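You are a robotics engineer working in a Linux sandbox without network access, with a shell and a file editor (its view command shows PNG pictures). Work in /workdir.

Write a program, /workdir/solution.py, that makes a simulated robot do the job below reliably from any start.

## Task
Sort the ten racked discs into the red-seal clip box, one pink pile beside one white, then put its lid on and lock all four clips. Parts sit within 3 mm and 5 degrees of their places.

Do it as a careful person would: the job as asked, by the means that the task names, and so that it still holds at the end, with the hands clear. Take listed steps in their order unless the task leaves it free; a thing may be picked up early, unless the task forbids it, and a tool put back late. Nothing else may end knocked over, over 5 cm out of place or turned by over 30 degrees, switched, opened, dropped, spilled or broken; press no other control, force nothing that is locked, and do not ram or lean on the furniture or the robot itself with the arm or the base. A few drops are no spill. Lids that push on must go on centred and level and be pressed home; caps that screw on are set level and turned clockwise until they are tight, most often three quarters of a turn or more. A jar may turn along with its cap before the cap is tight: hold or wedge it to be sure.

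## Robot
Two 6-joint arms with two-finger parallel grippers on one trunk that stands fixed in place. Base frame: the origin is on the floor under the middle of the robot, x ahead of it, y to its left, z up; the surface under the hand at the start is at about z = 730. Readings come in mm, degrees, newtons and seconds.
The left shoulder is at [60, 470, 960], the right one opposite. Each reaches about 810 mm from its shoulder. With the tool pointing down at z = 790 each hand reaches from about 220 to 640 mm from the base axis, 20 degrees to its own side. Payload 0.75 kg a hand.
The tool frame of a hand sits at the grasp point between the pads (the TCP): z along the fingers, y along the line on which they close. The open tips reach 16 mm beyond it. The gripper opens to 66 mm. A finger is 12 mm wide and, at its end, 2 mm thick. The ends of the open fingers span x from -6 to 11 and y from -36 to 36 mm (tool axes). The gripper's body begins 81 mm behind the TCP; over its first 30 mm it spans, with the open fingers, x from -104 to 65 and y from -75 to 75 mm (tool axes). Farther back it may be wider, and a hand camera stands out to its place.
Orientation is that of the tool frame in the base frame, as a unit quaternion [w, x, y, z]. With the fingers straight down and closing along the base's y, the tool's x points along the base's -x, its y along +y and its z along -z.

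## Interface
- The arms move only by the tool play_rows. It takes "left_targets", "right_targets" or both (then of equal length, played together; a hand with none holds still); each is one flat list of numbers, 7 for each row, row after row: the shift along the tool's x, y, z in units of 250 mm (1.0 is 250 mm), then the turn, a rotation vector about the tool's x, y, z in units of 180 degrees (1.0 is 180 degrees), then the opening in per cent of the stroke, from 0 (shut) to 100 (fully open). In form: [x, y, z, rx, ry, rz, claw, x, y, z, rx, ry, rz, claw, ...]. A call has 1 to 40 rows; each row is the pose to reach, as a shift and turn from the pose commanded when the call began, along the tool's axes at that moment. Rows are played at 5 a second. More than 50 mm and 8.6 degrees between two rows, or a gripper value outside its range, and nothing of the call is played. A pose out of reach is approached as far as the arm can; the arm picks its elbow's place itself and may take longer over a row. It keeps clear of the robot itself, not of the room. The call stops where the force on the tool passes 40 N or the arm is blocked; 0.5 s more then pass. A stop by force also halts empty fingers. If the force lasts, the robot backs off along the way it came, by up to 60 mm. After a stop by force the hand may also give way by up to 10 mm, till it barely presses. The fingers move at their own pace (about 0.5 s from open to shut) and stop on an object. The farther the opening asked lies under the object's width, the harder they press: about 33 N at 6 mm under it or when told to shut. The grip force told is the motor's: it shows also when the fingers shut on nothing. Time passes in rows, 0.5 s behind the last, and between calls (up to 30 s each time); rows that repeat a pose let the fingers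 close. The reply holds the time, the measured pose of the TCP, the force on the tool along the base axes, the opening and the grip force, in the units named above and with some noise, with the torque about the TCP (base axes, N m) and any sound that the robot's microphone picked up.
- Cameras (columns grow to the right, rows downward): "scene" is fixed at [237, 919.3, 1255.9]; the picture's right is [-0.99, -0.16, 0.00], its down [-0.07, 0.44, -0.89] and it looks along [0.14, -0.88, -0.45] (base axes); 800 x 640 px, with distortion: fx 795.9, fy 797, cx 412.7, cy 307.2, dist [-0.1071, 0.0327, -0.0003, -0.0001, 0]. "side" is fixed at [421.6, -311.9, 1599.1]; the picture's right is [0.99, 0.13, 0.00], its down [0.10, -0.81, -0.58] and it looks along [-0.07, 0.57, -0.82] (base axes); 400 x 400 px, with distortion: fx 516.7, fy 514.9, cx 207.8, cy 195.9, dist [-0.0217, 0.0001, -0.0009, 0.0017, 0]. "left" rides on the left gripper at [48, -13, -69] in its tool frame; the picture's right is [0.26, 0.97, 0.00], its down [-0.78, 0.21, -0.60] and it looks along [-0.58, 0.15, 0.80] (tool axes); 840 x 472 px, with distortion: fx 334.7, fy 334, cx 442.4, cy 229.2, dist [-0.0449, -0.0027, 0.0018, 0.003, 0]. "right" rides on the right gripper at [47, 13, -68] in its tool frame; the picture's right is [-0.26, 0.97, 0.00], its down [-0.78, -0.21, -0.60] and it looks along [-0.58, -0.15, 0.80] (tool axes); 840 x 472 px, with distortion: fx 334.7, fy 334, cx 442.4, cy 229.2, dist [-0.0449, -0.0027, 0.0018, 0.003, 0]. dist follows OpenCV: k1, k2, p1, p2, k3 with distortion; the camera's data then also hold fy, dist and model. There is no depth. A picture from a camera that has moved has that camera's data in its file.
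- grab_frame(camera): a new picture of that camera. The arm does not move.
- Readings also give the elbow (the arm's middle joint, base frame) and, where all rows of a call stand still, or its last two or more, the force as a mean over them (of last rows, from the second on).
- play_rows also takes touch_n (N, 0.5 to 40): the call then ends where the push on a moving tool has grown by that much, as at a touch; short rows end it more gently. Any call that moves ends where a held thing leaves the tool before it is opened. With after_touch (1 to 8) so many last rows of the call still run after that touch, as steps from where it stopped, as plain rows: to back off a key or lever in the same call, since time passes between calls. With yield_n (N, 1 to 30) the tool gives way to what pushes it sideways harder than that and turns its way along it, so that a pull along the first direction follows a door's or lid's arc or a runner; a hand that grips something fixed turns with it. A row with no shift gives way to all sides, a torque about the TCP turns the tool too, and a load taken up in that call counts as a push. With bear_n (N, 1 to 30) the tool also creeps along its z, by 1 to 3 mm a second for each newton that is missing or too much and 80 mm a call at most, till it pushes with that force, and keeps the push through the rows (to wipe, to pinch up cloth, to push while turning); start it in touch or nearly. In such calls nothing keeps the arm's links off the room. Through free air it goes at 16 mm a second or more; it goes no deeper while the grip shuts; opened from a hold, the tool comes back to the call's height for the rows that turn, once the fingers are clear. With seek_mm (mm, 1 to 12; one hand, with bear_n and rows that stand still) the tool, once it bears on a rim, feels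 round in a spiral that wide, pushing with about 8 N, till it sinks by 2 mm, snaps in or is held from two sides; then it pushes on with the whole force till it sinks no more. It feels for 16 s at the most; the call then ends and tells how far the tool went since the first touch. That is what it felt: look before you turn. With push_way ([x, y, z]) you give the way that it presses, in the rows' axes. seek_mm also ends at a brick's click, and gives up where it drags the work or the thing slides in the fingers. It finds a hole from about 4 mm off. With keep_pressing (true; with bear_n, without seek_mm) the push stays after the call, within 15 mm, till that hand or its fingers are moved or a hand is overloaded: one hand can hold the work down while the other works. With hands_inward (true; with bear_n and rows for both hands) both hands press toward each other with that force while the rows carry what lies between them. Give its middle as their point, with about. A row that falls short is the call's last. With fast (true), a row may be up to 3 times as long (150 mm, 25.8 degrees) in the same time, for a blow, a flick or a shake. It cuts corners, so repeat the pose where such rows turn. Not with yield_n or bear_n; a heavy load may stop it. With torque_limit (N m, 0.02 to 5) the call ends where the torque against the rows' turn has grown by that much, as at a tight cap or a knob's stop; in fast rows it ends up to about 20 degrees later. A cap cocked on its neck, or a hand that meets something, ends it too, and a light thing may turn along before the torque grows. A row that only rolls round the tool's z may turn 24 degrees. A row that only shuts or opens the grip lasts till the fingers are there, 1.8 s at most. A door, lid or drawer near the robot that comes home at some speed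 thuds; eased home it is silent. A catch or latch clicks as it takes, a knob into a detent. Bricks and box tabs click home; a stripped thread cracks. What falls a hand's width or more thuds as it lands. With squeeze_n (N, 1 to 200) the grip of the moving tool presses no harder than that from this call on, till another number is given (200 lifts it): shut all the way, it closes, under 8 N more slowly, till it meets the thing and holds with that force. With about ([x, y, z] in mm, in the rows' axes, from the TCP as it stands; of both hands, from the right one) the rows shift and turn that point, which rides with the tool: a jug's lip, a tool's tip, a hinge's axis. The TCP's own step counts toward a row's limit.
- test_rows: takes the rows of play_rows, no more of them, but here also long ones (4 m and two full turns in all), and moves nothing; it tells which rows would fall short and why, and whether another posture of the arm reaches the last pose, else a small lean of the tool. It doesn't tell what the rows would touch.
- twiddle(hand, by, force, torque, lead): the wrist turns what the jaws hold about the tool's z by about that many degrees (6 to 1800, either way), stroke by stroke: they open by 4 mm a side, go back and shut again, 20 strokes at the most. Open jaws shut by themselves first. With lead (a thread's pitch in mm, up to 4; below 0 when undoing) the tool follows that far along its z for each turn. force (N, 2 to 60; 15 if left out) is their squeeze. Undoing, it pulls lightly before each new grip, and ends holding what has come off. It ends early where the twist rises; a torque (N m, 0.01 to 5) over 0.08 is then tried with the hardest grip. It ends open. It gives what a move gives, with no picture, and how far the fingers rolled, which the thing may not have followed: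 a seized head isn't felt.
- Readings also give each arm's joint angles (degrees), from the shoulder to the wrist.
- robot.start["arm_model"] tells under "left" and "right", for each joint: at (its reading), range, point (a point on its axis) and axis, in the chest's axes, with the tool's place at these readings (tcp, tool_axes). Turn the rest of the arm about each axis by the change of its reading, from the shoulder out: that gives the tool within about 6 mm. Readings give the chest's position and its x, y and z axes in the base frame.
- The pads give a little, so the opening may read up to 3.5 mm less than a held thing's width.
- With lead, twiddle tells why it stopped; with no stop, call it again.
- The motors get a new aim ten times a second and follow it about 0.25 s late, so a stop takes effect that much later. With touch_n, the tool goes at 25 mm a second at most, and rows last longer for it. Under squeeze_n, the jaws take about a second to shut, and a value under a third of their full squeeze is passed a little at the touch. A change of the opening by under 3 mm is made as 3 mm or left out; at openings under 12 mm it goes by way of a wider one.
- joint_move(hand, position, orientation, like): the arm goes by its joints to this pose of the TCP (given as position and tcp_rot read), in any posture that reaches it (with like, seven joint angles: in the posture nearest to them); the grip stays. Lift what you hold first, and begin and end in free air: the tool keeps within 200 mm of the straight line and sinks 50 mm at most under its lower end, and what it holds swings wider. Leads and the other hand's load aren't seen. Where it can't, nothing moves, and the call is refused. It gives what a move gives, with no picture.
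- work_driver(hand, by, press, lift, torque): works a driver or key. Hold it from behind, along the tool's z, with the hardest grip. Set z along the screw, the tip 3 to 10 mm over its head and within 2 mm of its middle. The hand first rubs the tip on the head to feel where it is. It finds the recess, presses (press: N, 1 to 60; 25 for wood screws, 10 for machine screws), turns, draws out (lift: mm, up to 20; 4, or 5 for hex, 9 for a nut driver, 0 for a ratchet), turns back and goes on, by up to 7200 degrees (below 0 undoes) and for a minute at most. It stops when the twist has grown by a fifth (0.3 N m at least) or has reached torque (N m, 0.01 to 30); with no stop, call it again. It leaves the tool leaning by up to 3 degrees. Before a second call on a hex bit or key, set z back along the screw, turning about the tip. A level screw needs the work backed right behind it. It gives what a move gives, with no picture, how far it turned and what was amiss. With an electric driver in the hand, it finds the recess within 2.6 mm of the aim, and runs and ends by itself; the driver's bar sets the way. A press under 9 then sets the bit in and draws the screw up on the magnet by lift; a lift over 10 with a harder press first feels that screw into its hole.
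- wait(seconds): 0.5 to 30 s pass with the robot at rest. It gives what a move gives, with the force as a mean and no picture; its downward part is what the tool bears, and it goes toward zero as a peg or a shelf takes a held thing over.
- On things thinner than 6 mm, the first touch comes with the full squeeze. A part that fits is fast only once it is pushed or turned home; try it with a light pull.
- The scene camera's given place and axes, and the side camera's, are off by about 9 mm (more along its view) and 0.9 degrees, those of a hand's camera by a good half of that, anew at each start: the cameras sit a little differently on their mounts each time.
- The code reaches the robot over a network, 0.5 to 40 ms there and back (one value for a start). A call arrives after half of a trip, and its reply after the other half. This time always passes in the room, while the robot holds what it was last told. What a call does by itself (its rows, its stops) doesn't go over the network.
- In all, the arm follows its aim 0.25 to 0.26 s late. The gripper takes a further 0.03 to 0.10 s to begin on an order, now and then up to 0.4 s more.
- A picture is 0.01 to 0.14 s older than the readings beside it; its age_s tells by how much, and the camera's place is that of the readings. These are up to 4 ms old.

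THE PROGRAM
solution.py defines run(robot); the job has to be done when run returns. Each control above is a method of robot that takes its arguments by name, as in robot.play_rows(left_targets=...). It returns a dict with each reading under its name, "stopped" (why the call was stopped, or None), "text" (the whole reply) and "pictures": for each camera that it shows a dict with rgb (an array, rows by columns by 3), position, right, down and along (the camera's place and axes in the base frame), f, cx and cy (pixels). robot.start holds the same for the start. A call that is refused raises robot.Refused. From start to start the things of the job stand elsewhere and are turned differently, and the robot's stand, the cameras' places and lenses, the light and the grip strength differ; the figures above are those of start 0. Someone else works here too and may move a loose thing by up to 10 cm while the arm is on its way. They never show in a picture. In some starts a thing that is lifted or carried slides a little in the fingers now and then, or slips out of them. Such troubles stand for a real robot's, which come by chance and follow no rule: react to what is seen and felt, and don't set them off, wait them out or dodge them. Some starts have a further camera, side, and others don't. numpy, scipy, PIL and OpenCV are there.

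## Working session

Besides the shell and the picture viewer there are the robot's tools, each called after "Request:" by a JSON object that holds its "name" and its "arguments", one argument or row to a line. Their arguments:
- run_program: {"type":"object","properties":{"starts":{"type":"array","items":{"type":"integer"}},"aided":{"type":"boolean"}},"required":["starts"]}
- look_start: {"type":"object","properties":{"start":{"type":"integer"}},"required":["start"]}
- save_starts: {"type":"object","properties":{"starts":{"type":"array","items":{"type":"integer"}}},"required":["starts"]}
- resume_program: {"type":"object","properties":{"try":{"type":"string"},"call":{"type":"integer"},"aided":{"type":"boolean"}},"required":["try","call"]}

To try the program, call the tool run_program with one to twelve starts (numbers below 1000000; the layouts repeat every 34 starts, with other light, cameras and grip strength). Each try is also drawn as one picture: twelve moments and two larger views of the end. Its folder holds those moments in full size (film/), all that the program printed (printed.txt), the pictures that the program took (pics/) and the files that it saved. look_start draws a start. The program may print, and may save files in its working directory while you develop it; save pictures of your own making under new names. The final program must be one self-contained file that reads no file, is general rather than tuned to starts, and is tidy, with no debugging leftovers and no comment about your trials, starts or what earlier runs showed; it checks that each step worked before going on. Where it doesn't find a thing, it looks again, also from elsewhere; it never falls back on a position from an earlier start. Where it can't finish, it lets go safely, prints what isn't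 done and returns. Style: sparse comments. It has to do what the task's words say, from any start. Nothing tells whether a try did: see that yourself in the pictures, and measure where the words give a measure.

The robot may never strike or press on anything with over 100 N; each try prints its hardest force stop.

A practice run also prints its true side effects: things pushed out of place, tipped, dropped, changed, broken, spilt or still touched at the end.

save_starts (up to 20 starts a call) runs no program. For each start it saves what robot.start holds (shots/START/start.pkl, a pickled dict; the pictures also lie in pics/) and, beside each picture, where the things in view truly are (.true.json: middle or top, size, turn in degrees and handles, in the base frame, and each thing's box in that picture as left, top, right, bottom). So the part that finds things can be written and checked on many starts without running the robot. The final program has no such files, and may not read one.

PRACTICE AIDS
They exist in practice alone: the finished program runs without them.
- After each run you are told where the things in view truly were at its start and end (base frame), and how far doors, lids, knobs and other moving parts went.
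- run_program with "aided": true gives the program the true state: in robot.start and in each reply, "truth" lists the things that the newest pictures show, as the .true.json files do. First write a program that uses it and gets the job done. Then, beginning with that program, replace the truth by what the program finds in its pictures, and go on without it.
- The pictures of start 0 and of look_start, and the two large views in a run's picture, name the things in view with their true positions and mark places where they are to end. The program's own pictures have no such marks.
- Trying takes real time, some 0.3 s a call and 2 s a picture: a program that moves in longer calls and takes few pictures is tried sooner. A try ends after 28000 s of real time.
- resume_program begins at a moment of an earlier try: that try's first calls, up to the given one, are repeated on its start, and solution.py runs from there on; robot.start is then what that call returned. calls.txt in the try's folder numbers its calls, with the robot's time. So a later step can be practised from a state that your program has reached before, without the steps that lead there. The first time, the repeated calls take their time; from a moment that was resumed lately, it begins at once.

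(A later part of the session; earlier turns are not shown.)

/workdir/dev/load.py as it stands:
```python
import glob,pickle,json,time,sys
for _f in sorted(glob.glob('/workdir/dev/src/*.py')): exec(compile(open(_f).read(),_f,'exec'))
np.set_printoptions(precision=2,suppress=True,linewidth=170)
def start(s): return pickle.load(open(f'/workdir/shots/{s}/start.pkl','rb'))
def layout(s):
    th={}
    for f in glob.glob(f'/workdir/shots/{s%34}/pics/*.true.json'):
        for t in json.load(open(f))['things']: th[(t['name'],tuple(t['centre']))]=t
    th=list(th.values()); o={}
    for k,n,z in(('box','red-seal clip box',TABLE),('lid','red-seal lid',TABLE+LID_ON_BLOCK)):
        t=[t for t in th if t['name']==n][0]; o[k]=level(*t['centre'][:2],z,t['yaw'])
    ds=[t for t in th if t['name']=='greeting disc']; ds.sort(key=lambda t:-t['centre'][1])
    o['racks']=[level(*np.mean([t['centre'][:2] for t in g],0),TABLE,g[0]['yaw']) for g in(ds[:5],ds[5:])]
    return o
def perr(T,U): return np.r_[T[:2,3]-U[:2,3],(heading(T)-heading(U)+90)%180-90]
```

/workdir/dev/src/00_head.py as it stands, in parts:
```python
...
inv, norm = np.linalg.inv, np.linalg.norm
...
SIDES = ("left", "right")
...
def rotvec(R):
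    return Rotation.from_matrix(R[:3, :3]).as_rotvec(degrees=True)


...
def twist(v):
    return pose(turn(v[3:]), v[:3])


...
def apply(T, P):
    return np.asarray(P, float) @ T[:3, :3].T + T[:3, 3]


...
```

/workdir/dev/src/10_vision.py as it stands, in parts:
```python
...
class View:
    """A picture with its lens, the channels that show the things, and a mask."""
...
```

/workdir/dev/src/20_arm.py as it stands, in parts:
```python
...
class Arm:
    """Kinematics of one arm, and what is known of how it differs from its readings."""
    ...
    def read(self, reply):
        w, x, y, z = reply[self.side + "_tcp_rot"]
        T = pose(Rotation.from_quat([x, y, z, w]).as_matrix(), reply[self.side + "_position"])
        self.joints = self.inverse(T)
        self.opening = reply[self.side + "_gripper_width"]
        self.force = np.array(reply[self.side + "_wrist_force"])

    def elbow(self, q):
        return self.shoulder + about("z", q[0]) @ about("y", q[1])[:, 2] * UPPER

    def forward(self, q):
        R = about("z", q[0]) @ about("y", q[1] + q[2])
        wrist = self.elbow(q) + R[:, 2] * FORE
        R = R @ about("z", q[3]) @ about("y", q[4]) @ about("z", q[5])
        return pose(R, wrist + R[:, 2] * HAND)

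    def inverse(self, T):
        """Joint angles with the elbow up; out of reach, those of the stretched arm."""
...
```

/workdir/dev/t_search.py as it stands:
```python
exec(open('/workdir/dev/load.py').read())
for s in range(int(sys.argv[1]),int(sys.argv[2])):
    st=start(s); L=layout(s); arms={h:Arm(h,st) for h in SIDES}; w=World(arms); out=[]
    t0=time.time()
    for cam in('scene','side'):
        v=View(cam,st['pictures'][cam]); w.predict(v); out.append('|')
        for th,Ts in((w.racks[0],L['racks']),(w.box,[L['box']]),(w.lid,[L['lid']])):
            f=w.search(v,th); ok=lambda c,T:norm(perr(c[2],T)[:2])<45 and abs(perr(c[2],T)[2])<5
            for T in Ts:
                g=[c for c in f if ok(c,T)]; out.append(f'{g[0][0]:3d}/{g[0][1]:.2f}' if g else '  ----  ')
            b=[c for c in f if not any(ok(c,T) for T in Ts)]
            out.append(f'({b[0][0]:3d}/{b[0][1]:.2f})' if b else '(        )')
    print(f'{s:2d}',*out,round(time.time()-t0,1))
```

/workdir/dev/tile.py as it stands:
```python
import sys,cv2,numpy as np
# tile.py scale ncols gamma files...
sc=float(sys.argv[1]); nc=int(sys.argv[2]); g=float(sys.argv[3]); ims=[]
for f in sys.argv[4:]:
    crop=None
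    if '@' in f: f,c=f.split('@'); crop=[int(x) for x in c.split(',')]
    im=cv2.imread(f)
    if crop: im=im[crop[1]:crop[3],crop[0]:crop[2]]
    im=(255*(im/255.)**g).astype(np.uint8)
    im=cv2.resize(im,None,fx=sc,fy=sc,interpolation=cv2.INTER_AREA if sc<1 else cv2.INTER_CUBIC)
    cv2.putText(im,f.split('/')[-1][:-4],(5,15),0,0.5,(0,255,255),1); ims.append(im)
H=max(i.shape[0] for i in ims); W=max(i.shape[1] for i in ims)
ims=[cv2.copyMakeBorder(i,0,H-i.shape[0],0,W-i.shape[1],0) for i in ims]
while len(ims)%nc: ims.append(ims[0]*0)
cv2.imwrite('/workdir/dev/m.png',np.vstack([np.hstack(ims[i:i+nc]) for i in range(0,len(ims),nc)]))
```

View /workdir/dev/m.png

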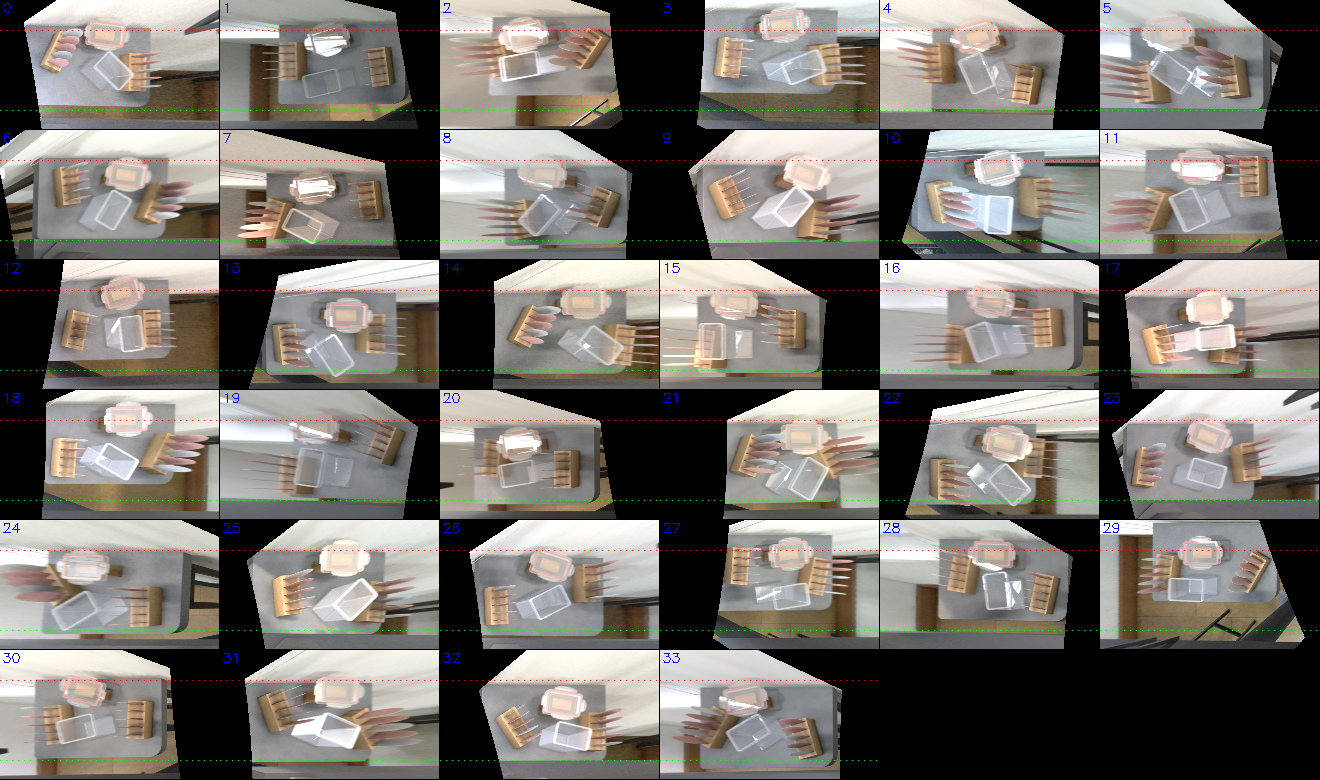

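View /workdir/dev/m1.png

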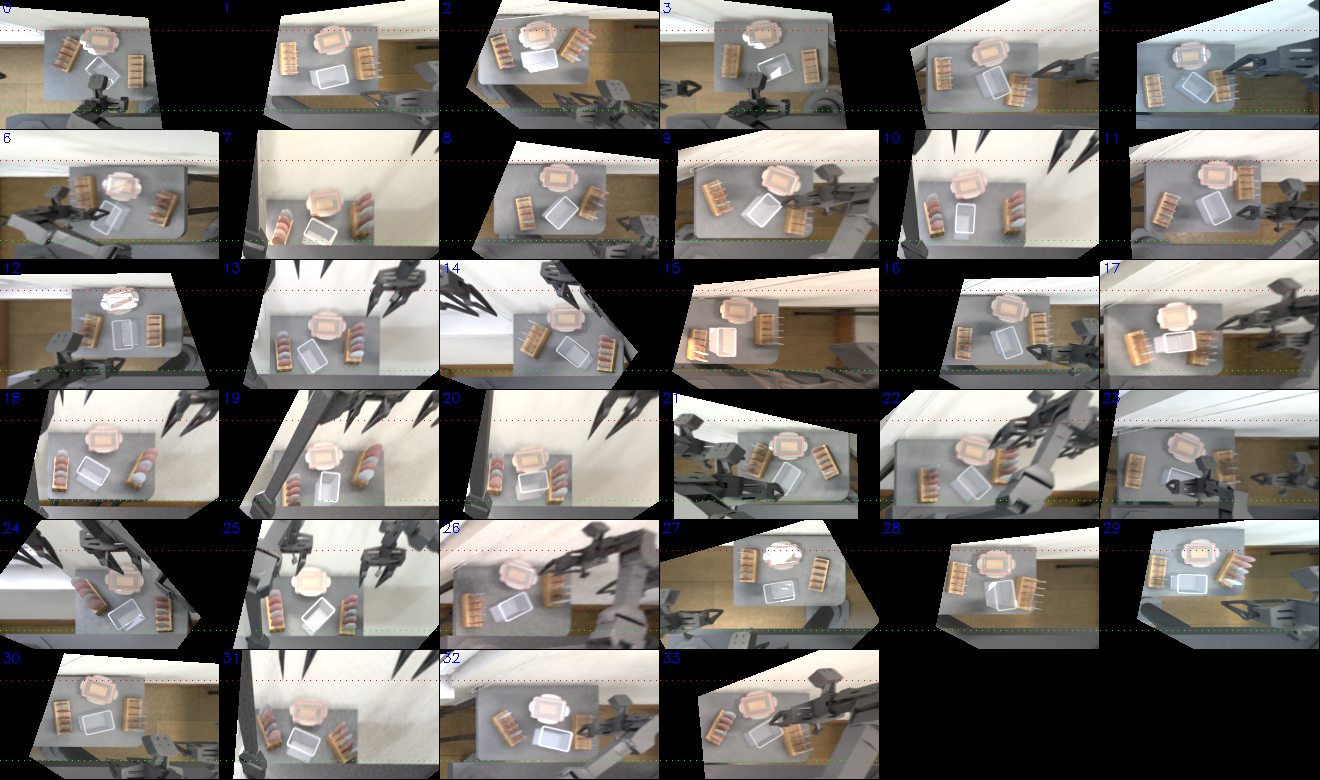

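```bash
cd /workdir; (python3 dev/t_search.py 0 17 > /tmp/a.txt & python3 dev/t_search.py 17 34 > /tmp/b.txt; wait); cat /tmp/a.txt /tmp/b.txt
```

```text
 0 |  38/0.76  39/0.48 ( 33/0.46) 120/0.75 ( 73/0.46) 117/0.73 ( 53/0.33) |  47/0.62  48/0.55 ( 31/0.35) 118/0.74 ( 65/0.41)  86/0.54 ( 44/0.28) 4.9
 1 |  61/0.69  59/0.68 ( 63/0.72) 125/0.78 ( 63/0.39)  77/0.48 ( 44/0.28) |  43/0.49  45/0.53 ( 29/0.40) 139/0.87 (100/0.62) 134/0.84 ( 47/0.29) 5.2
 2 |   ----    39/0.74 ( 28/0.55)  76/0.47 ( 48/0.30)  73/0.46 ( 49/0.31) |  52/0.76  55/0.82 ( 21/0.34) 127/0.79 (109/0.68) 149/0.93 ( 47/0.29) 5.3
 3 |  48/0.56   ----   ( 25/0.30) 106/0.66 ( 74/0.46)   ----   ( 94/0.59) |  68/0.77  55/0.62 ( 32/0.36) 111/0.69 ( 85/0.53)  72/0.45 ( 36/0.23) 4.7
 4 |  50/0.66  65/0.74 ( 42/0.49)  88/0.55 ( 48/0.30) 112/0.70 ( 48/0.30) |  59/0.77  54/0.70 ( 26/0.31) 140/0.88 ( 66/0.41) 110/0.69 ( 44/0.28) 5.3
 5 |  33/0.47  39/0.68 ( 31/0.62)  85/0.53 ( 50/0.31)  91/0.57 ( 32/0.20) |  55/0.63  43/0.49 ( 44/0.50) 150/0.94 ( 97/0.61) 117/0.73 ( 47/0.29) 5.4
 6 |  55/0.75  46/0.87 ( 28/0.52) 134/0.84 ( 88/0.55)  92/0.57 ( 39/0.24) |  51/0.60  49/0.73 ( 42/0.57) 130/0.81 ( 74/0.46)  86/0.54 ( 43/0.27) 7.8
 7 |   ----    51/0.61 ( 30/0.34) 116/0.72 ( 60/0.38)  87/0.54 ( 46/0.29) |  17/0.28  42/0.82 ( 25/0.50) 121/0.76 ( 94/0.59)  73/0.46 ( 44/0.28) 5.9
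 8 |  19/0.24  37/0.47 ( 29/0.56)  90/0.56 ( 40/0.25)  96/0.60 ( 45/0.28) |  52/0.67  56/0.71 ( 32/0.37) 145/0.91 ( 64/0.40) 117/0.73 ( 45/0.28) 5.6
 9 |  73/0.83   ----   ( 45/0.52) 116/0.72 ( 93/0.58)  87/0.54 ( 26/0.16) |  36/0.42  52/0.61 ( 38/0.43) 139/0.87 ( 91/0.57)  96/0.60 ( 34/0.21) 6.1
10 |  47/0.84  50/0.64 ( 27/0.50) 118/0.74 ( 81/0.51) 121/0.76 ( 53/0.33) |  46/0.88  38/0.76 ( 27/0.54) 141/0.88 ( 60/0.38)  77/0.48 ( 38/0.24) 5.4
11 |   ----    41/0.48 ( 29/0.57)  55/0.34 ( 51/0.32) 111/0.69 ( 45/0.28) |  59/0.79  63/0.73 ( 31/0.42) 129/0.81 ( 82/0.51)  98/0.61 ( 48/0.30) 5.4
12 |  57/0.66  60/0.70 ( 36/0.43) 114/0.71 ( 72/0.45) 118/0.74 ( 50/0.31) |  61/0.87  70/0.81 ( 44/0.59) 138/0.86 ( 62/0.39)  73/0.46 ( 40/0.25) 6.4
13 |  49/0.74  36/0.41 ( 38/0.44)  93/0.58 ( 79/0.49) 109/0.68 ( 50/0.31) |  53/0.77  45/0.90 ( 29/0.55) 139/0.87 ( 63/0.39)  90/0.56 ( 32/0.20) 5.4
14 |  35/0.66   ----   ( 41/0.47)   ----   ( 93/0.58) 114/0.71 (117/0.73) |  63/0.73  41/0.67 ( 43/0.49) 138/0.86 (100/0.62) 126/0.79 ( 47/0.29) 6.8
15 |   ----    45/0.58 ( 28/0.55)   ----   ( 63/0.39)  89/0.56 ( 46/0.29) |  59/0.75  71/0.81 ( 35/0.40) 134/0.84 ( 89/0.56) 116/0.72 ( 52/0.33) 7.2
16 |  30/0.34  64/0.75 ( 31/0.58) 106/0.66 ( 66/0.41)  93/0.58 ( 40/0.25) |  66/0.78  62/0.72 ( 32/0.44) 155/0.97 (111/0.69) 121/0.76 ( 48/0.30) 5.9
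17 |  47/0.59  31/0.40 ( 37/0.43)  90/0.56 ( 71/0.44)  41/0.26 ( 32/0.20) |  54/0.61  44/0.53 ( 44/0.50) 139/0.87 ( 70/0.44)  63/0.39 ( 28/0.17) 5.7
18 |  71/0.82  46/0.81 ( 37/0.43) 111/0.69 ( 72/0.45) 130/0.81 ( 54/0.34) |  59/0.81  31/0.62 ( 35/0.40) 139/0.87 ( 62/0.39)  72/0.45 ( 38/0.24) 5.2
19 |  33/0.38  53/0.61 ( 42/0.49)  86/0.54 ( 50/0.31)  67/0.42 ( 33/0.21) |   ----    34/0.68 ( 27/0.46) 142/0.89 ( 99/0.62)  79/0.49 ( 40/0.25) 6.0
20 |  34/0.39  48/0.56 ( 26/0.51)  92/0.57 ( 47/0.29)  95/0.59 ( 50/0.31) |  35/0.56  33/0.66 ( 22/0.43) 134/0.84 (100/0.62)  90/0.56 ( 36/0.23) 4.5
21 |  47/0.82   ----   ( 22/0.44) 100/0.62 ( 54/0.34)  95/0.59 ( 46/0.29) |  56/0.67  43/0.64 ( 42/0.48) 120/0.75 ( 72/0.45) 120/0.75 ( 46/0.29) 5.8
22 |  40/0.59  22/0.25 ( 21/0.42)  78/0.49 ( 85/0.53) 100/0.62 ( 44/0.28) |  50/0.78  36/0.63 ( 29/0.56) 130/0.81 ( 74/0.46)  60/0.38 ( 34/0.21) 6.0
23 |  37/0.70  57/0.69 ( 33/0.63) 124/0.78 ( 65/0.41) 112/0.70 ( 50/0.31) |  53/0.60  45/0.54 ( 35/0.48)  73/0.46 ( 90/0.56)  95/0.59 ( 41/0.26) 7.3
24 |   ----    56/0.64 ( 46/0.53)   ----   (101/0.63)  49/0.31 ( 35/0.22) |  30/0.60  39/0.65 ( 42/0.84) 142/0.89 ( 68/0.42)  97/0.61 ( 45/0.28) 5.3
25 |  50/0.66  24/0.30 ( 27/0.53) 102/0.64 ( 64/0.40)   ----   (100/0.62) |  38/0.62  34/0.68 ( 33/0.55) 140/0.88 ( 63/0.39)  91/0.57 ( 37/0.23) 5.8
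26 |  65/0.76  38/0.47 ( 26/0.50) 127/0.79 ( 60/0.38) 112/0.70 ( 55/0.34) |  55/0.70  59/0.81 ( 34/0.40) 123/0.77 ( 62/0.39)  68/0.42 ( 23/0.14) 6.3
27 |  40/0.56   ----   ( 34/0.40)   ----   ( 49/0.31)  87/0.54 ( 50/0.31) |  69/0.78  65/0.75 (  8/0.16) 147/0.92 ( 78/0.49)  98/0.61 ( 39/0.24) 4.7
28 |  53/0.62  70/0.80 ( 32/0.48) 104/0.65 ( 64/0.40) 103/0.64 ( 52/0.33) |  49/0.56  35/0.40 ( 39/0.44) 118/0.74 ( 81/0.51) 115/0.72 ( 43/0.27) 6.3
29 |  36/0.47  44/0.85 ( 40/0.45) 127/0.79 ( 73/0.46) 122/0.76 ( 51/0.32) |  60/0.68  50/0.83 ( 39/0.45) 139/0.87 ( 81/0.51) 112/0.70 ( 45/0.28) 5.2
30 |  40/0.47  55/0.62 ( 33/0.38) 109/0.68 ( 47/0.29) 107/0.67 ( 44/0.28) |  41/0.49  60/0.68 ( 37/0.51) 135/0.84 ( 71/0.44) 105/0.66 ( 50/0.31) 7.0
31 |  64/0.74   ----   ( 35/0.40)  99/0.62 ( 53/0.33)  92/0.57 ( 41/0.26) |  42/0.84  43/0.67 ( 27/0.43) 123/0.77 ( 70/0.44)  73/0.46 ( 36/0.23) 9.0
32 |  67/0.79  21/0.29 ( 41/0.47) 110/0.69 ( 82/0.51) 130/0.81 ( 58/0.36) |  54/0.68  43/0.49 ( 31/0.42) 137/0.86 ( 82/0.51) 100/0.62 ( 37/0.23) 6.5
33 |   ----    34/0.52 ( 22/0.25) 107/0.67 ( 82/0.51) 106/0.66 ( 41/0.26) |  42/0.67  37/0.43 ( 21/0.36) 131/0.82 ( 68/0.42)  94/0.59 ( 35/0.22) 6.2
```

```bash
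cd /workdir; cat dev/a5.py | cut -c1-220; sed -n 1,200p dev/a4.py | tail -50 | cut -c1-200; grep -E "^d[0-9]" runs/006_start9/printed.txt | cut -c1-150 | head -24
```

```text
exec(open('/workdir/dev/vis0.py').read())
np.set_printoptions(precision=2)
D=pickle.load(open('/workdir/dev/armerr.pkl','rb'))
for run in sorted({d['run'] for d in D}):
  for h in('left','right'):
    ds=[d for d in D if d['run']==run and d['h']==h]
    Q=[ik(h,d['read']) for d in ds]
    def grav(q):
        # horizontal lever arms (units of 300 mm) about each joint
        out=[]
        for j in range(6):
            e=np.zeros(6); e[j]=.01
            def ht(q):
                T=fk(h,q); qq=q*SG[h]; el=L1*np.cos(np.radians(qq[1]+OFF))
                return 1.2*el+.5*(T@[0,0,-200,1])[2]+.9*(T@[-8,0,-110,1])[2]
            out.append(-(ht(q+e)-ht(q))/np.radians(.01)/300)
        return np.array(out)
    Gv=[grav(q) for q in Q]
    def res(x,mode):
        r=[]
        for d,q,g in zip(ds,Q,Gv):
            dq=x[:6].copy()
            if mode>=1: dq=dq+x[6:12]*g
            if mode>=2: dq=dq+x[18:24]*np.tanh(g*30)
            if mode>=3: dq=dq+x[24:30]*(q-np.mean(Q,0))/57
            T=fk(h,q+dq)@twist(x[12:18]); E=inv(d['true'])@T
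            r+=[E[:3,3],Rot.from_matrix(E[:3,:3]).as_rotvec(degrees=True)*4]
        return np.concatenate(r+[x[:12]/10,x[12:15]/1,x[15:18]/.3,x[18:]/3])
    for mode in(0,1,2,3):
        r=least_squares(res,np.zeros(30),args=(mode,),loss='soft_l1'); f=r.fun[:-30].reshape(-1,6)
        print(run[9:],h[0],mode,'rms',f[:,:3].std().round(2),(f[:,3:].std()/4).round(2),'off',r.x[:6],*( ['k',r.x[6:12]] if mode else []),*(['tw',r.x[12:18]] if mode==1 else []),*(['b',r.x[18:24]] if mode==2 else []),*([
    P,T,I=(band(S[:10],cam) if k==0 else band(S[10:20],cam) if k==1 else rack(S[20:],cam))
    A=inv(C)@O; return app(A,P),T@A[:3,:3].T,I@A[:3,:3].T,cam
CH=['lum','red','wood','wood']
for w in V:
    v=w['v']; g=np.arange(-8,8.1,.5); D=np.stack(np.meshgrid(g,g,np.arange(-6,6.1,1.5)),-1).reshape(-1,3); Rs=Rot.from_rotvec(D,degrees=True).as_matrix(); sc=0
    for k in range(4):
        P,T,I,_=edges(k,S0,OB[w['run']][k],w['C0']); P,T,I=P[::2],T[::2],I[::2]; uv,n=normals(v,P,T,I); U=v.proj(np.einsum('kji,nj->kni',Rs,P))
        im=cv2.GaussianBlur(v.ch(CH[k]),(0,0),2); ok=v.inside(U)&(samp(w['mask'],U)==0)&(P[:,2]>20)
        sc=sc+(np.clip(samp(im,U+3*n)-samp(im,U-3*n),-.15,.15)*ok).sum(1)
    w['x']=np.r_[0,0,0,D[sc.argmax()]]
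S=S0.copy(); O={r:OB[r].copy() for r in runs}
def rs(w,x,S,ob):
    C=w['C0']@twist(x); r=[x[:3]/20,x[3:]/8]
    for k,(cam,ok,u,n) in enumerate(w['obs']):
        r.append(((w['v'].proj(edges(k,S,ob[k],C,cam)[0][ok])-u)*n).sum(1)*(1 if k<2 else .7)/.4)
    return np.concatenate(r)
for it,reach in enumerate((10,7,5,3,3,2,2)):
    for w in V:
        v=w['v']; w['obs']=[]
        for k in range(4):
            P,T,I,cam=edges(k,S,O[w['run']][k],w['C0']@twist(w['x'])); uv,n=normals(v,P,T,I); d,st=seek(v.ch(CH[k]),uv,n,reach)
            ok=(st>0.04)&v.inside(uv,5)&(samp(w['mask'],uv)==0)&(P[:,2]>20); w['obs'].append((cam,ok,(uv+d[:,None]*n)[ok],n[ok]))
    for gn in range(2):
        ng=23+36; H=np.zeros((ng,ng)); gg=np.zeros(ng); parts=[]
        pw=np.r_[np.ones(23)/3,np.ones(36)/.3]; pw[[0,1,3,20,21,22]]=3
        H+=np.diag(pw**2); gg+=pw**2*np.r_[S-S0,np.concatenate([(O[r]-OB[r]).ravel() for r in runs])]
        for w in V:
            ob=O[w['run']]; r0=rs(w,w['x'],S,ob); wt=1/np.sqrt(1+(r0/reach*1.5)**2); wt[:6]=1
            Jx=np.array([(rs(w,w['x']+1e-3*e,S,ob)-r0)/1e-3 for e in np.eye(6)]).T*wt[:,None]; Jg=np.zeros((len(r0),ng))
            if it>=2:
                for j,e in enumerate(np.eye(23)): Jg[:,j]=(rs(w,w['x'],S+1e-3*e,ob)-r0)/1e-3*wt
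                for j,e in enumerate(np.eye(12)): Jg[:,23+12*runs.index(w['run'])+j]=(rs(w,w['x'],S,ob+1e-3*e.reshape(4,3))-r0)/1e-3*wt
            w['res']=r0[6:]*.4; r0=r0*wt; A=inv(Jx.T@Jx); B=Jx.T@Jg; H+=Jg.T@Jg-B.T@A@B; gg+=Jg.T@r0-B.T@A@Jx.T@r0; parts.append((A,B,Jx.T@r0)); w['sd']=np.sqrt(np.diag(A))
        dg=-np.linalg.solve(H,gg); S=S+dg[:23]
        for i,r in enumerate(runs): O[r]=O[r]+dg[23+12*i:35+12*i].reshape(4,3)
        for w,(A,B,b) in zip(V,parts): w['x']=w['x']-A@(b+B@dg)
print(S); print([(O[r]-OB[r]).ravel() for r in runs])
out=[]
for w in V:
    Tt=w['C0']@twist(w['x'])@inv(w['M']); out.append(dict(run=w['run'],h=w['h'],read=w['tool'],true=Tt,q=w['q'],sd=w['sd']))
for w,o in list(zip(V,out))[::4]:
    print(w['run'][9:],w['h'][0],'dp',o['true'][:3,3]-o['read'][:3,3],'dr',Rot.from_matrix(o['true'][:3,:3]@o['read'][:3,:3].T).as_rotvec(degrees=True),len(w['res']),round(np.median(abs(w['res'])),2),
pickle.dump(out,open('/workdir/dev/armerr.pkl','wb'))
ims=[]
for w in V[3::16]:
    im=(255*(w['v'].rgb[:,:,::-1]/255.)**.7).astype(np.uint8).copy(); im[w['mask']>0,0]=90
    for cam,ok,u,n in w['obs']:
        for p in u: cv2.circle(im,(int(p[0]*16),int(p[1]*16)),12,(0,255,0),-1,cv2.LINE_AA,4)
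    ims.append(im)
cv2.imwrite('/workdir/dev/m.png',np.vstack([np.hstack(ims[:2]),np.hstack(ims[2:4])]))
d0a [('rack', 52, 0.85), ('box', 4, 0.33), ('lid', 96, 0.81)] corr [ 1.8 -0.7 -0.4]
d0b0 [('rack', 37, 0.79), ('box', 6, 0.38), ('lid', 65, 0.74)] corr [ 0.7 -0.5 -0.3]
d0b1 [('rack', 30, 0.68), ('box', 4, 0.24), ('lid', 30, 0.68)] corr [ 0.1 -0.1 -0.2]
d0e [('rack', 38, 0.72), ('box', 41, 0.66), ('lid', 70, 0.7)] corr [-2.1  1.5 -0. ]
d1a [('rack', 52, 0.83), ('lid', 65, 0.72)] corr [ 0.8  0.6 -0.9]
d1b0 [('rack', 39, 0.8), ('lid', 53, 0.77)] corr [ 0.  -0.  -0.3]
d1b1 [('rack', 39, 0.81), ('lid', 21, 0.64)] corr [ 0.1  0.2 -0.4]
d1e [('rack', 41, 0.73), ('box', 61, 0.81), ('lid', 55, 0.57)] corr [-1.4  0.7  0.8]
d2a [('rack', 51, 0.84), ('lid', 47, 0.81)] corr [ 1.3  0.9 -1. ]
d2b0 [('rack', 32, 0.65), ('box', 1, 0.11), ('lid', 47, 0.77)] corr [ 0.3 -0.3 -0.4]
d2b1 [('rack', 33, 0.82), ('rack', 0, 0.0), ('box', 6, 0.67), ('lid', 18, 0.75)] corr [ 0.3 -0.  -0.1]
d2e [('rack', 48, 0.74), ('box', 73, 0.7), ('lid', 70, 0.67)] corr [-1.2 -0.2  0.2]
d3a [('rack', 37, 0.54), ('rack', 5, 0.31), ('box', 19, 0.51), ('lid', 5, 0.25)] corr [1.1 0.6 0.2]
d3b0 [('rack', 32, 0.68), ('rack', 1, 0.5), ('box', 14, 0.67), ('lid', 7, 0.32)] corr [ 0.4 -0.6 -0.7]
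d3b1 [('rack', 23, 0.66), ('rack', 0, 0.0), ('box', 1, 0.17), ('lid', 0, 0.0)] corr [ 0.3 -0.2 -0.4]
d3e [('rack', 43, 0.8), ('box', 85, 0.73), ('lid', 87, 0.77)] corr [0.  0.2 0.3]
d4a [('rack', 48, 0.77), ('rack', 0, 0.0), ('box', 25, 0.61)] corr [0.5 1.2 0.2]
d4b0 [('rack', 35, 0.6), ('rack', 0, 0.0), ('box', 3, 0.25)] corr [ 0.3 -0.1  0.5]
d4b1 [('rack', 35, 0.74), ('rack', 2, 0.29), ('box', 0, 0.0)] corr [ 0.4 -0.3  0.4]
d4e [('rack', 26, 0.62), ('box', 30, 0.62), ('lid', 66, 0.71)] corr [-0.7  0.6  1.1]
```

```bash
cd /workdir; cat > dev/a9.py <<'EOF'
exec(open('/workdir/dev/load.py').read())
from scipy.optimize import least_squares
D=pickle.load(open('/workdir/dev/armerr.pkl','rb'))
for run in sorted({d['run'] for d in D}):
  s=int(run.split('start')[1]); L=pickle.load(open(f'runs/005_start{s}/log.pkl','rb'))
  for h in SIDES:
    arm=Arm(h,start(s)); ds=[d for d in D if d['run']==run and d['h']==h]
    Q=[arm.inverse(d['read']) for d in ds]
    hist=[]; 
    for e in L:
        if e['kind']=='move' and e['h']==h: arm.read(e['rep']); hist.append(arm.joints)
    hist=np.array(hist); S=[]; st=np.zeros(6); sts=[st]
    for a,b in zip(hist,hist[1:]): st=np.clip(st+(b-a)/0.4,-1,1); sts.append(st)
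    S=[sts[abs(hist-q).sum(1).argmin()] for q in Q]
    def grav(q):
        def en(q):
            T=arm.forward(q); return 1.2*arm.elbow(q)[2]+.5*apply(T,(0,0,-200))[2]+.9*apply(T,(-8,0,-110))[2]
        return np.array([en(q)-en(q+.01*e) for e in np.eye(6)])/np.radians(.01)/300
    G=[grav(q) for q in Q]
    def res(x,mode):
        r=[]
        for d,q,sg,g in zip(ds,Q,S,G):
            dq=x[:6].copy()
            if 'b' in mode: dq=dq+x[6:12]*sg
            if 'g' in mode: dq=dq+x[18:24]*g
            if 's' in mode: dq=dq+x[24:30]*(q-np.mean(Q,0))/57
            E=inv(d['true'])@arm.forward(q+dq)@twist(x[12:18]); r+=[E[:3,3],rotvec(E)*4]
        return np.concatenate(r+[x[:6]/10,x[6:12]*1,x[12:15]/1,x[15:18]/.3,x[18:]/2])
    for mode in('','b','g','s','bgs'):
        r=least_squares(res,np.zeros(30),args=(mode,),loss='soft_l1'); f=r.fun[:-30].reshape(-1,6)
        print(s,h[0],f'{mode:3}','rms',f[:,:3].std().round(2),(f[:,3:].std()/4).round(2),*([r.x[6:12]] if 'b' in mode else []),*([r.x[18:24]] if 'g' in mode else []),*([r.x[24:30]] if 's' in mode else []))
EOF
python3 dev/a9.py
```

```text
14 l     rms 1.97 0.31
14 l b   rms 1.82 0.29 [ 0.06 -0.   -0.2  -0.04  0.    0.14]
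14 l g   rms 1.59 0.34 [ 0.    0.27  0.68  4.14 -1.03 -0.19]
14 l s   rms 1.31 0.33 [ 0.7  -0.44 -1.31 -0.79 -0.77  0.01]
14 l bgs rms 1.32 0.31 [-0.01  0.01  0.01 -0.02  0.04  0.15] [-0.   -0.65 -0.44  0.03  0.47 -0.18] [ 0.77  0.41 -1.59 -0.56 -0.97 -0.03]
14 r     rms 0.75 0.16
14 r b   rms 0.69 0.16 [-0.03 -0.02 -0.04  0.02 -0.12 -0.05]
14 r g   rms 0.68 0.16 [-0.   -0.06 -0.78 -1.    0.81  0.21]
14 r s   rms 0.7 0.15 [0.07 0.3  0.42 0.11 0.09 0.  ]
14 r bgs rms 0.58 0.16 [-0.04 -0.04 -0.15 -0.01 -0.15 -0.06] [ 0.    0.2  -0.52 -0.66 -0.05  0.15] [ 0.31  0.02  0.61 -0.04  0.22  0.03]
21 l     rms 0.99 0.13
21 l b   rms 0.85 0.14 [ 0.05 -0.   -0.1  -0.03 -0.05  0.09]
21 l g   rms 0.8 0.14 [-0.    0.16  0.54  1.62 -0.36  0.06]
21 l s   rms 0.56 0.14 [ 0.62  0.08 -0.32 -0.3  -0.29 -0.05]
21 l bgs rms 0.56 0.14 [-0.01  0.   -0.01 -0.01  0.    0.08] [ 0.    0.06 -0.03  0.17 -0.09  0.01] [ 0.65 -0.03 -0.32 -0.2  -0.3  -0.05]
21 r     rms 1.79 0.36
21 r b   rms 1.75 0.36 [-0.01 -0.04 -0.15 -0.06 -0.06  0.08]
21 r g   rms 1.67 0.35 [-0.    0.17 -0.66  2.68 -0.47  0.01]
21 r s   rms 1.69 0.34 [-0.1  -0.51 -0.9  -0.79 -0.58 -0.02]
21 r bgs rms 1.65 0.33 [ 0.   -0.01 -0.06  0.05 -0.07  0.15] [ 0.   -0.61 -1.52  0.52  0.01  0.28] [-0.06  0.22 -1.19 -0.58 -0.7  -0.09]
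9 l     rms 0.42 0.16
9 l b   rms 0.4 0.16 [-0.02 -0.01 -0.   -0.03 -0.01 -0.05]
9 l g   rms 0.44 0.16 [-0.   -0.03 -0.16  0.44 -0.32  0.15]
9 l s   rms 0.42 0.14 [-0.16  0.3   0.49 -0.22  0.48  0.02]
9 l bgs rms 0.41 0.13 [-0.01 -0.04 -0.08 -0.01 -0.08 -0.09] [ 0.    0.08 -0.18  0.13 -0.75  0.16] [-0.17  0.38  0.67 -0.28  0.45  0.03]
9 r     rms 1.08 0.2
9 r b   rms 1.0 0.2 [ 0.04  0.   -0.1   0.03  0.02  0.12]
9 r g   rms 0.93 0.22 [ 0.    0.1   0.23  0.98 -0.85  0.38]
9 r s   rms 0.78 0.22 [ 0.5  -0.12 -0.34 -0.01  0.03 -0.06]
9 r bgs rms 0.68 0.22 [ 0.03  0.01 -0.02  0.07 -0.07  0.2 ] [ 0.   -0.28 -1.02  0.74  0.14  0.53] [ 0.46 -0.04 -0.67  0.19  0.02 -0.12]
```

```bash
cd /workdir; python3 - <<'EOF'
import re
s=open('dev/a9.py').read()
s=s[:s.index("    def res(x,mode)")]+'''
    def res(x,mode):
        r=[]
        for d,q,g in zip(ds,Q,G):
            dq=x[:6].copy(); a=np.radians(q-(0,30,90,0,60,0))
            if '1' in mode: dq=dq+x[6:12]*np.sin(a)+x[12:18]*(np.cos(a)-1)
            if 's' in mode: dq=dq+x[6:12]*a
            if '2' in mode: dq=dq+x[18:24]*np.sin(2*a)/2+x[24:30]*(np.cos(2*a)-1)/2
            if 'g' in mode: dq=dq+x[30:36]*g*(0,.4,.4,3,3,0)
            E=inv(d['true'])@arm.forward(q+dq)@twist(x[36:42]*('t' in mode)); r+=[E[:3,3]/.4,rotvec(E)/.1]
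        return np.concatenate(r+[x[:6]/4,x[6:18]/.8,x[18:30]/.5,x[30:36],x[36:39]/1,x[39:]/.3])
    o=[]
    for mode in('','t','s','st','1t','12t','sgt'):
        r=least_squares(res,np.zeros(42),args=(mode,),loss='cauchy',f_scale=2); f=r.fun[:-42].reshape(-1,6)
        o.append(f"{mode}:{np.median(norm(f[:,:3],axis=1))*.4:.2f}/{np.median(norm(f[:,3:],axis=1))*.1:.2f}")
        if mode=='st': x=r.x
    print(s,h[0],*o,x[6:12],x[36:])
'''
open('dev/a9.py','w').write(s)
EOF
python3 dev/a9.py
```

```text
14 l :1.68/0.25 t:1.75/0.25 s:1.59/0.25 st:1.01/0.25 1t:0.96/0.26 12t:0.99/0.24 sgt:1.00/0.25 [ 0.88 -0.21 -1.06 -0.82 -0.5   0.03] [ 0.9  -1.03  2.07  0.08 -0.01  0.  ]
14 r :1.50/0.28 t:1.22/0.20 s:1.29/0.20 st:1.15/0.19 1t:1.09/0.19 12t:1.11/0.18 sgt:1.03/0.20 [-0.28  0.01  0.14  0.2   0.01 -0.01] [ 0.32 -0.17 -3.34  0.01 -0.24  0.02]
21 l :1.16/0.21 t:0.92/0.13 s:0.65/0.27 st:0.35/0.14 1t:0.35/0.14 12t:0.37/0.14 sgt:0.36/0.14 [ 0.91  0.24 -0.21 -0.25 -0.36 -0.01] [ 0.15 -0.46  3.56  0.09 -0.12 -0.  ]
21 r :1.54/0.30 t:1.66/0.21 s:0.72/0.32 st:0.57/0.22 1t:0.58/0.21 12t:0.57/0.21 sgt:0.49/0.23 [ 0.61 -0.   -0.51 -0.91 -0.55  0.01] [-0.2  -0.3   4.65 -0.15  0.03 -0.01]
9 l :0.90/0.41 t:0.60/0.19 s:0.87/0.36 st:0.53/0.18 1t:0.55/0.18 12t:0.58/0.18 sgt:0.55/0.19 [-0.39 -0.01  0.23 -0.03  0.37  0.01] [-0.02  1.2  -2.73  0.23 -0.11 -0.02]
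9 r :1.85/0.38 t:1.09/0.22 s:1.62/0.38 st:0.76/0.25 1t:0.77/0.28 12t:0.79/0.27 sgt:0.64/0.24 [ 0.78  0.24  0.   -0.11  0.16 -0.02] [ 0.49 -0.28  2.38 -0.23 -0.16  0.  ]
```

```bash
cd /workdir; cat > dev/a10.py <<'EOF'
exec(open('/workdir/dev/load.py').read())
def noise(v,c):
    im=cv2.blur(v.channels[c],(1,4)); d=(im[:,2:]-im[:,:-2])[::3,::3]; return 1.48*np.median(abs(d))
for s in range(0,40,3):
    st=start(s); print(s,*[f'{cam}:'+'/'.join(f'{noise(View(cam,st["pictures"][cam]),c):.3f}' for c in('light','red','wood')) for cam in('left','right','scene','side')], [np.median(st['pictures'][c]['rgb'].reshape(-1,3),0).astype(int).tolist() for c in('left','scene')])
im=cv2.imread(sorted(glob.glob('runs/007_start17/pics/*left.png'))[-1])[:,:,::-1]
v=View('left',dict(rgb=im,f=300,cx=0,cy=0,right=X,down=Y,along=Z,position=X))
for c in('light','red','wood'): print(c,noise(v,c),v.channels[c][85:160:2,560:570].mean(1))
EOF
python3 dev/a10.py
```

```text
0 left:0.014/0.006/0.007 right:0.025/0.014/0.014 scene:0.022/0.011/0.013 side:0.031/0.012/0.014 [[78, 69, 59], [61, 59, 61]]
3 left:0.022/0.011/0.012 right:0.015/0.006/0.008 scene:0.021/0.010/0.012 side:0.024/0.007/0.009 [[61, 53, 45], [61, 62, 62]]
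6 left:0.015/0.007/0.008 right:0.013/0.005/0.006 scene:0.012/0.004/0.005 side:0.029/0.009/0.011 [[48, 47, 47], [50, 49, 47]]
9 left:0.017/0.009/0.009 right:0.012/0.006/0.006 scene:0.009/0.004/0.004 side:0.020/0.006/0.006 [[67, 59, 53], [78, 70, 69]]
12 left:0.014/0.005/0.007 right:0.013/0.006/0.007 scene:0.020/0.010/0.011 side:0.018/0.004/0.006 [[63, 60, 58], [64, 60, 58]]
15 left:0.018/0.010/0.009 right:0.020/0.010/0.011 scene:0.011/0.006/0.005 side:0.019/0.007/0.007 [[58, 49, 40], [83, 76, 70]]
18 left:0.013/0.005/0.006 right:0.011/0.005/0.005 scene:0.011/0.005/0.006 side:0.020/0.009/0.011 [[61, 56, 56], [68, 67, 67]]
21 left:0.015/0.008/0.008 right:0.018/0.009/0.009 scene:0.008/0.004/0.004 side:0.021/0.007/0.009 [[66, 61, 55], [73, 70, 65]]
24 left:0.011/0.006/0.006 right:0.010/0.005/0.005 scene:0.017/0.007/0.008 side:0.016/0.005/0.007 [[65, 57, 54], [64, 61, 60]]
27 left:0.024/0.012/0.013 right:0.023/0.014/0.013 scene:0.011/0.005/0.005 side:0.020/0.005/0.007 [[66, 60, 53], [62, 61, 58]]
30 left:0.012/0.005/0.006 right:0.020/0.008/0.011 scene:0.011/0.005/0.005 side:0.019/0.006/0.007 [[76, 68, 64], [65, 62, 60]]
33 left:0.015/0.007/0.008 right:0.020/0.010/0.011 scene:0.010/0.003/0.005 side:0.013/0.005/0.005 [[62, 59, 54], [56, 57, 59]]
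36 left:0.012/0.006/0.006 right:0.013/0.007/0.007 scene:0.016/0.008/0.008 side:0.011/0.004/0.005 [[90, 82, 80], [84, 78, 71]]
39 left:0.018/0.011/0.010 right:0.021/0.013/0.011 scene:0.011/0.005/0.005 side:0.020/0.012/0.011 [[86, 77, 71], [74, 72, 67]]
light 0.015831748 [5.96 5.95 5.94 5.94 5.93 5.94 6.04 6.11 6.06 5.95 5.94 6.02 6.09 6.1  6.02 6.04 6.12 6.09 5.89 5.79 5.82 5.84 5.84 5.83 5.83 5.83 5.84 5.84 5.85 5.85 5.85 5.84 5.82
 5.82 5.82 5.81 5.77 5.7 ]
red 0.0074616875 [ 0.01  0.01  0.01  0.01  0.    0.01  0.01  0.01  0.01  0.01  0.01  0.01  0.   -0.    0.    0.01  0.01  0.01  0.05  0.08  0.09  0.08  0.08  0.08  0.08  0.08  0.08  0.08
  0.07  0.08  0.08  0.06  0.03  0.02  0.01  0.01  0.01  0.01]
wood 0.0075836824 [0.09 0.09 0.09 0.09 0.1  0.1  0.09 0.09 0.09 0.09 0.09 0.1  0.11 0.11 0.1  0.09 0.07 0.07 0.08 0.09 0.09 0.09 0.09 0.09 0.09 0.09 0.09 0.09 0.09 0.09 0.09 0.09 0.1
 0.1  0.11 0.11 0.12 0.13]
```

```bash
cd /workdir; grep -E "before|after|final|held" runs/006_start9/printed.txt | sed 's/array//g; s/  */ /g' | cut -c1-190; python3 dev/tile.py 1.6 2 0.8 runs/006_start9/d3e.png@300,0,740,300 runs/007_start17/calleft2.png@260,0,600,260
```

```text
 held [ 0.2 -0.9 42.1 0.1 0. -0.5] 0.8333333333333334 20 [0.5 0.3 2.7 0.3 0. 0.4] box 24 0.5106382978723404 err [-4.1 -1.6 0.3 -0. -0.1 -0.3]
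 held [-0.1 -0.9 42. 0. 0. -0.5] 0.9130434782608695 21 [0.5 0.3 2.7 0.3 0. 0.4] box 18 0.35294117647058826 err [-0.7 0.5 -1.1 -0.4 0.1 -0.3]
 final err [-0.6 0.1 -0. -0. -0.2 0.3]
 before [(([49.3, 1.8, 34. ]), 129)]
 after [(([35.8, 1.9, 3. ]), 180)]
 held [ 1.3 -0.5 41.7 1. 0. -0.3] 0.84 21 [0.5 0.4 2.6 0.4 0. 0.5] box 33 0.6 err [-1.1 -3.5 0.2 1.4 0.4 -0.3]
 held [ 1.2 -0.6 41.9 0.7 0. -0.3] 0.64 16 [0.5 0.4 2.6 0.3 0. 0.5] box 17 0.3469387755102041 err [ 0.4 -3. -0. 0. 0.2 -0.1]
 final err [-1.3 0.6 -0.4 -0.2 -0.1 0.5]
 before [(([35.9, 2.7, 3. ]), 180), (([57.6, -0.7, 39. ]), 115)]
 after [(([35.9, 2.7, 3. ]), 180), (([36.4, -0.9, 5. ]), 180)]
 held [ 1.5 -0.6 41.8 1.2 0. -1. ] 1.0 25 [0.4 0.4 2.6 0.3 0. 0.4] box 47 0.5340909090909091 err [-1.9 -1. 0.8 0.8 -0.4 -0.7]
 held [ 1.6 -0.6 41.9 1.2 0. -1.1] 0.8 20 [0.4 0.4 2.5 0.3 0. 0.4] box 39 0.4431818181818182 err [ 0.3 -0.7 -0.4 -0.5 0. 0.3]
 final err [-0.3 0.6 -0. 0.1 0.3 -0.2]
 before [(([34.9, 2.9, 3. ]), 180), (([35.4, -0.6, 5. ]), 180), (([-18.3, 2.8, 38. ]), 120)]
 after [(([37.7, 2.8, 3. ]), 180), (([38.2, -0.8, 5. ]), 180), (([-33.1, 3.1, 3. ]), 180)]
 held [ 1.8 0. 40.5 -0. 0. 0. ] 0.92 23 [0.4 0.4 2.6 0.3 0. 0.4] box 48 0.5393258426966292 err [-1.2 -3.3 0.5 0.3 -0.1 0. ]
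 held [ 1.8 0.1 40.5 -0.1 -0. 0. ] 0.92 23 [0.4 0.4 2.6 0.3 0. 0.4] box 45 0.5555555555555556 err [ 0.5 -1.4 0.8 -0.2 0.4 0.2]
 final err [-0.3 0.7 -0.7 -0.1 0.1 -0.1]
 before [(([37.4, 2.7, 3. ]), 180), (([37.8, -0.8, 5. ]), 180), (([-33.5, 3.1, 3. ]), 180), (([-13. , 2.4, 41. ]), 110)]
 after [(([37.4, 2.7, 3. ]), 180), (([37.8, -0.8, 5. ]), 180), (([-33.5, 3.1, 3. ]), 180), (([-32.8, 2.3, 5. ]), 180)]
 held [ 2.8 -0.3 41.3 -0.8 -0. -0. ] 0.96 24 [0.5 0.3 2.7 0.2 0. 0.4] box 19 0.3877551020408163 err [-0.8 0.5 -0.1 -1.2 0. -0.1]
 held [ 2.6 -0.3 41.2 -0.8 -0. -0.1] 0.84 21 [0.5 0.3 2.7 0.2 0. 0.4] box 27 0.5192307692307693 err [ 1.4 0.4 -0.3 -0.5 0.2 -0.2]
 final err [-0.4 -0.2 -0. 0.3 -0.2 0.2]
 before [(([38.6, 2.5, 3. ]), 180), (([39.1, -1.1, 5. ]), 180), (([-32.3, 2.9, 3. ]), 180), (([-31.6, 2.2, 5. ]), 180), (([45.6, 2. , 31. ]), 139)]
 after [(([38.6, 2.5, 3. ]), 180), (([39.1, -1.1, 5. ]), 180), (([-32.3, 2.9, 3. ]), 180), (([-31.6, 2.2, 5. ]), 180), (([37.8, 1.8, 6. ]), 180)]
```

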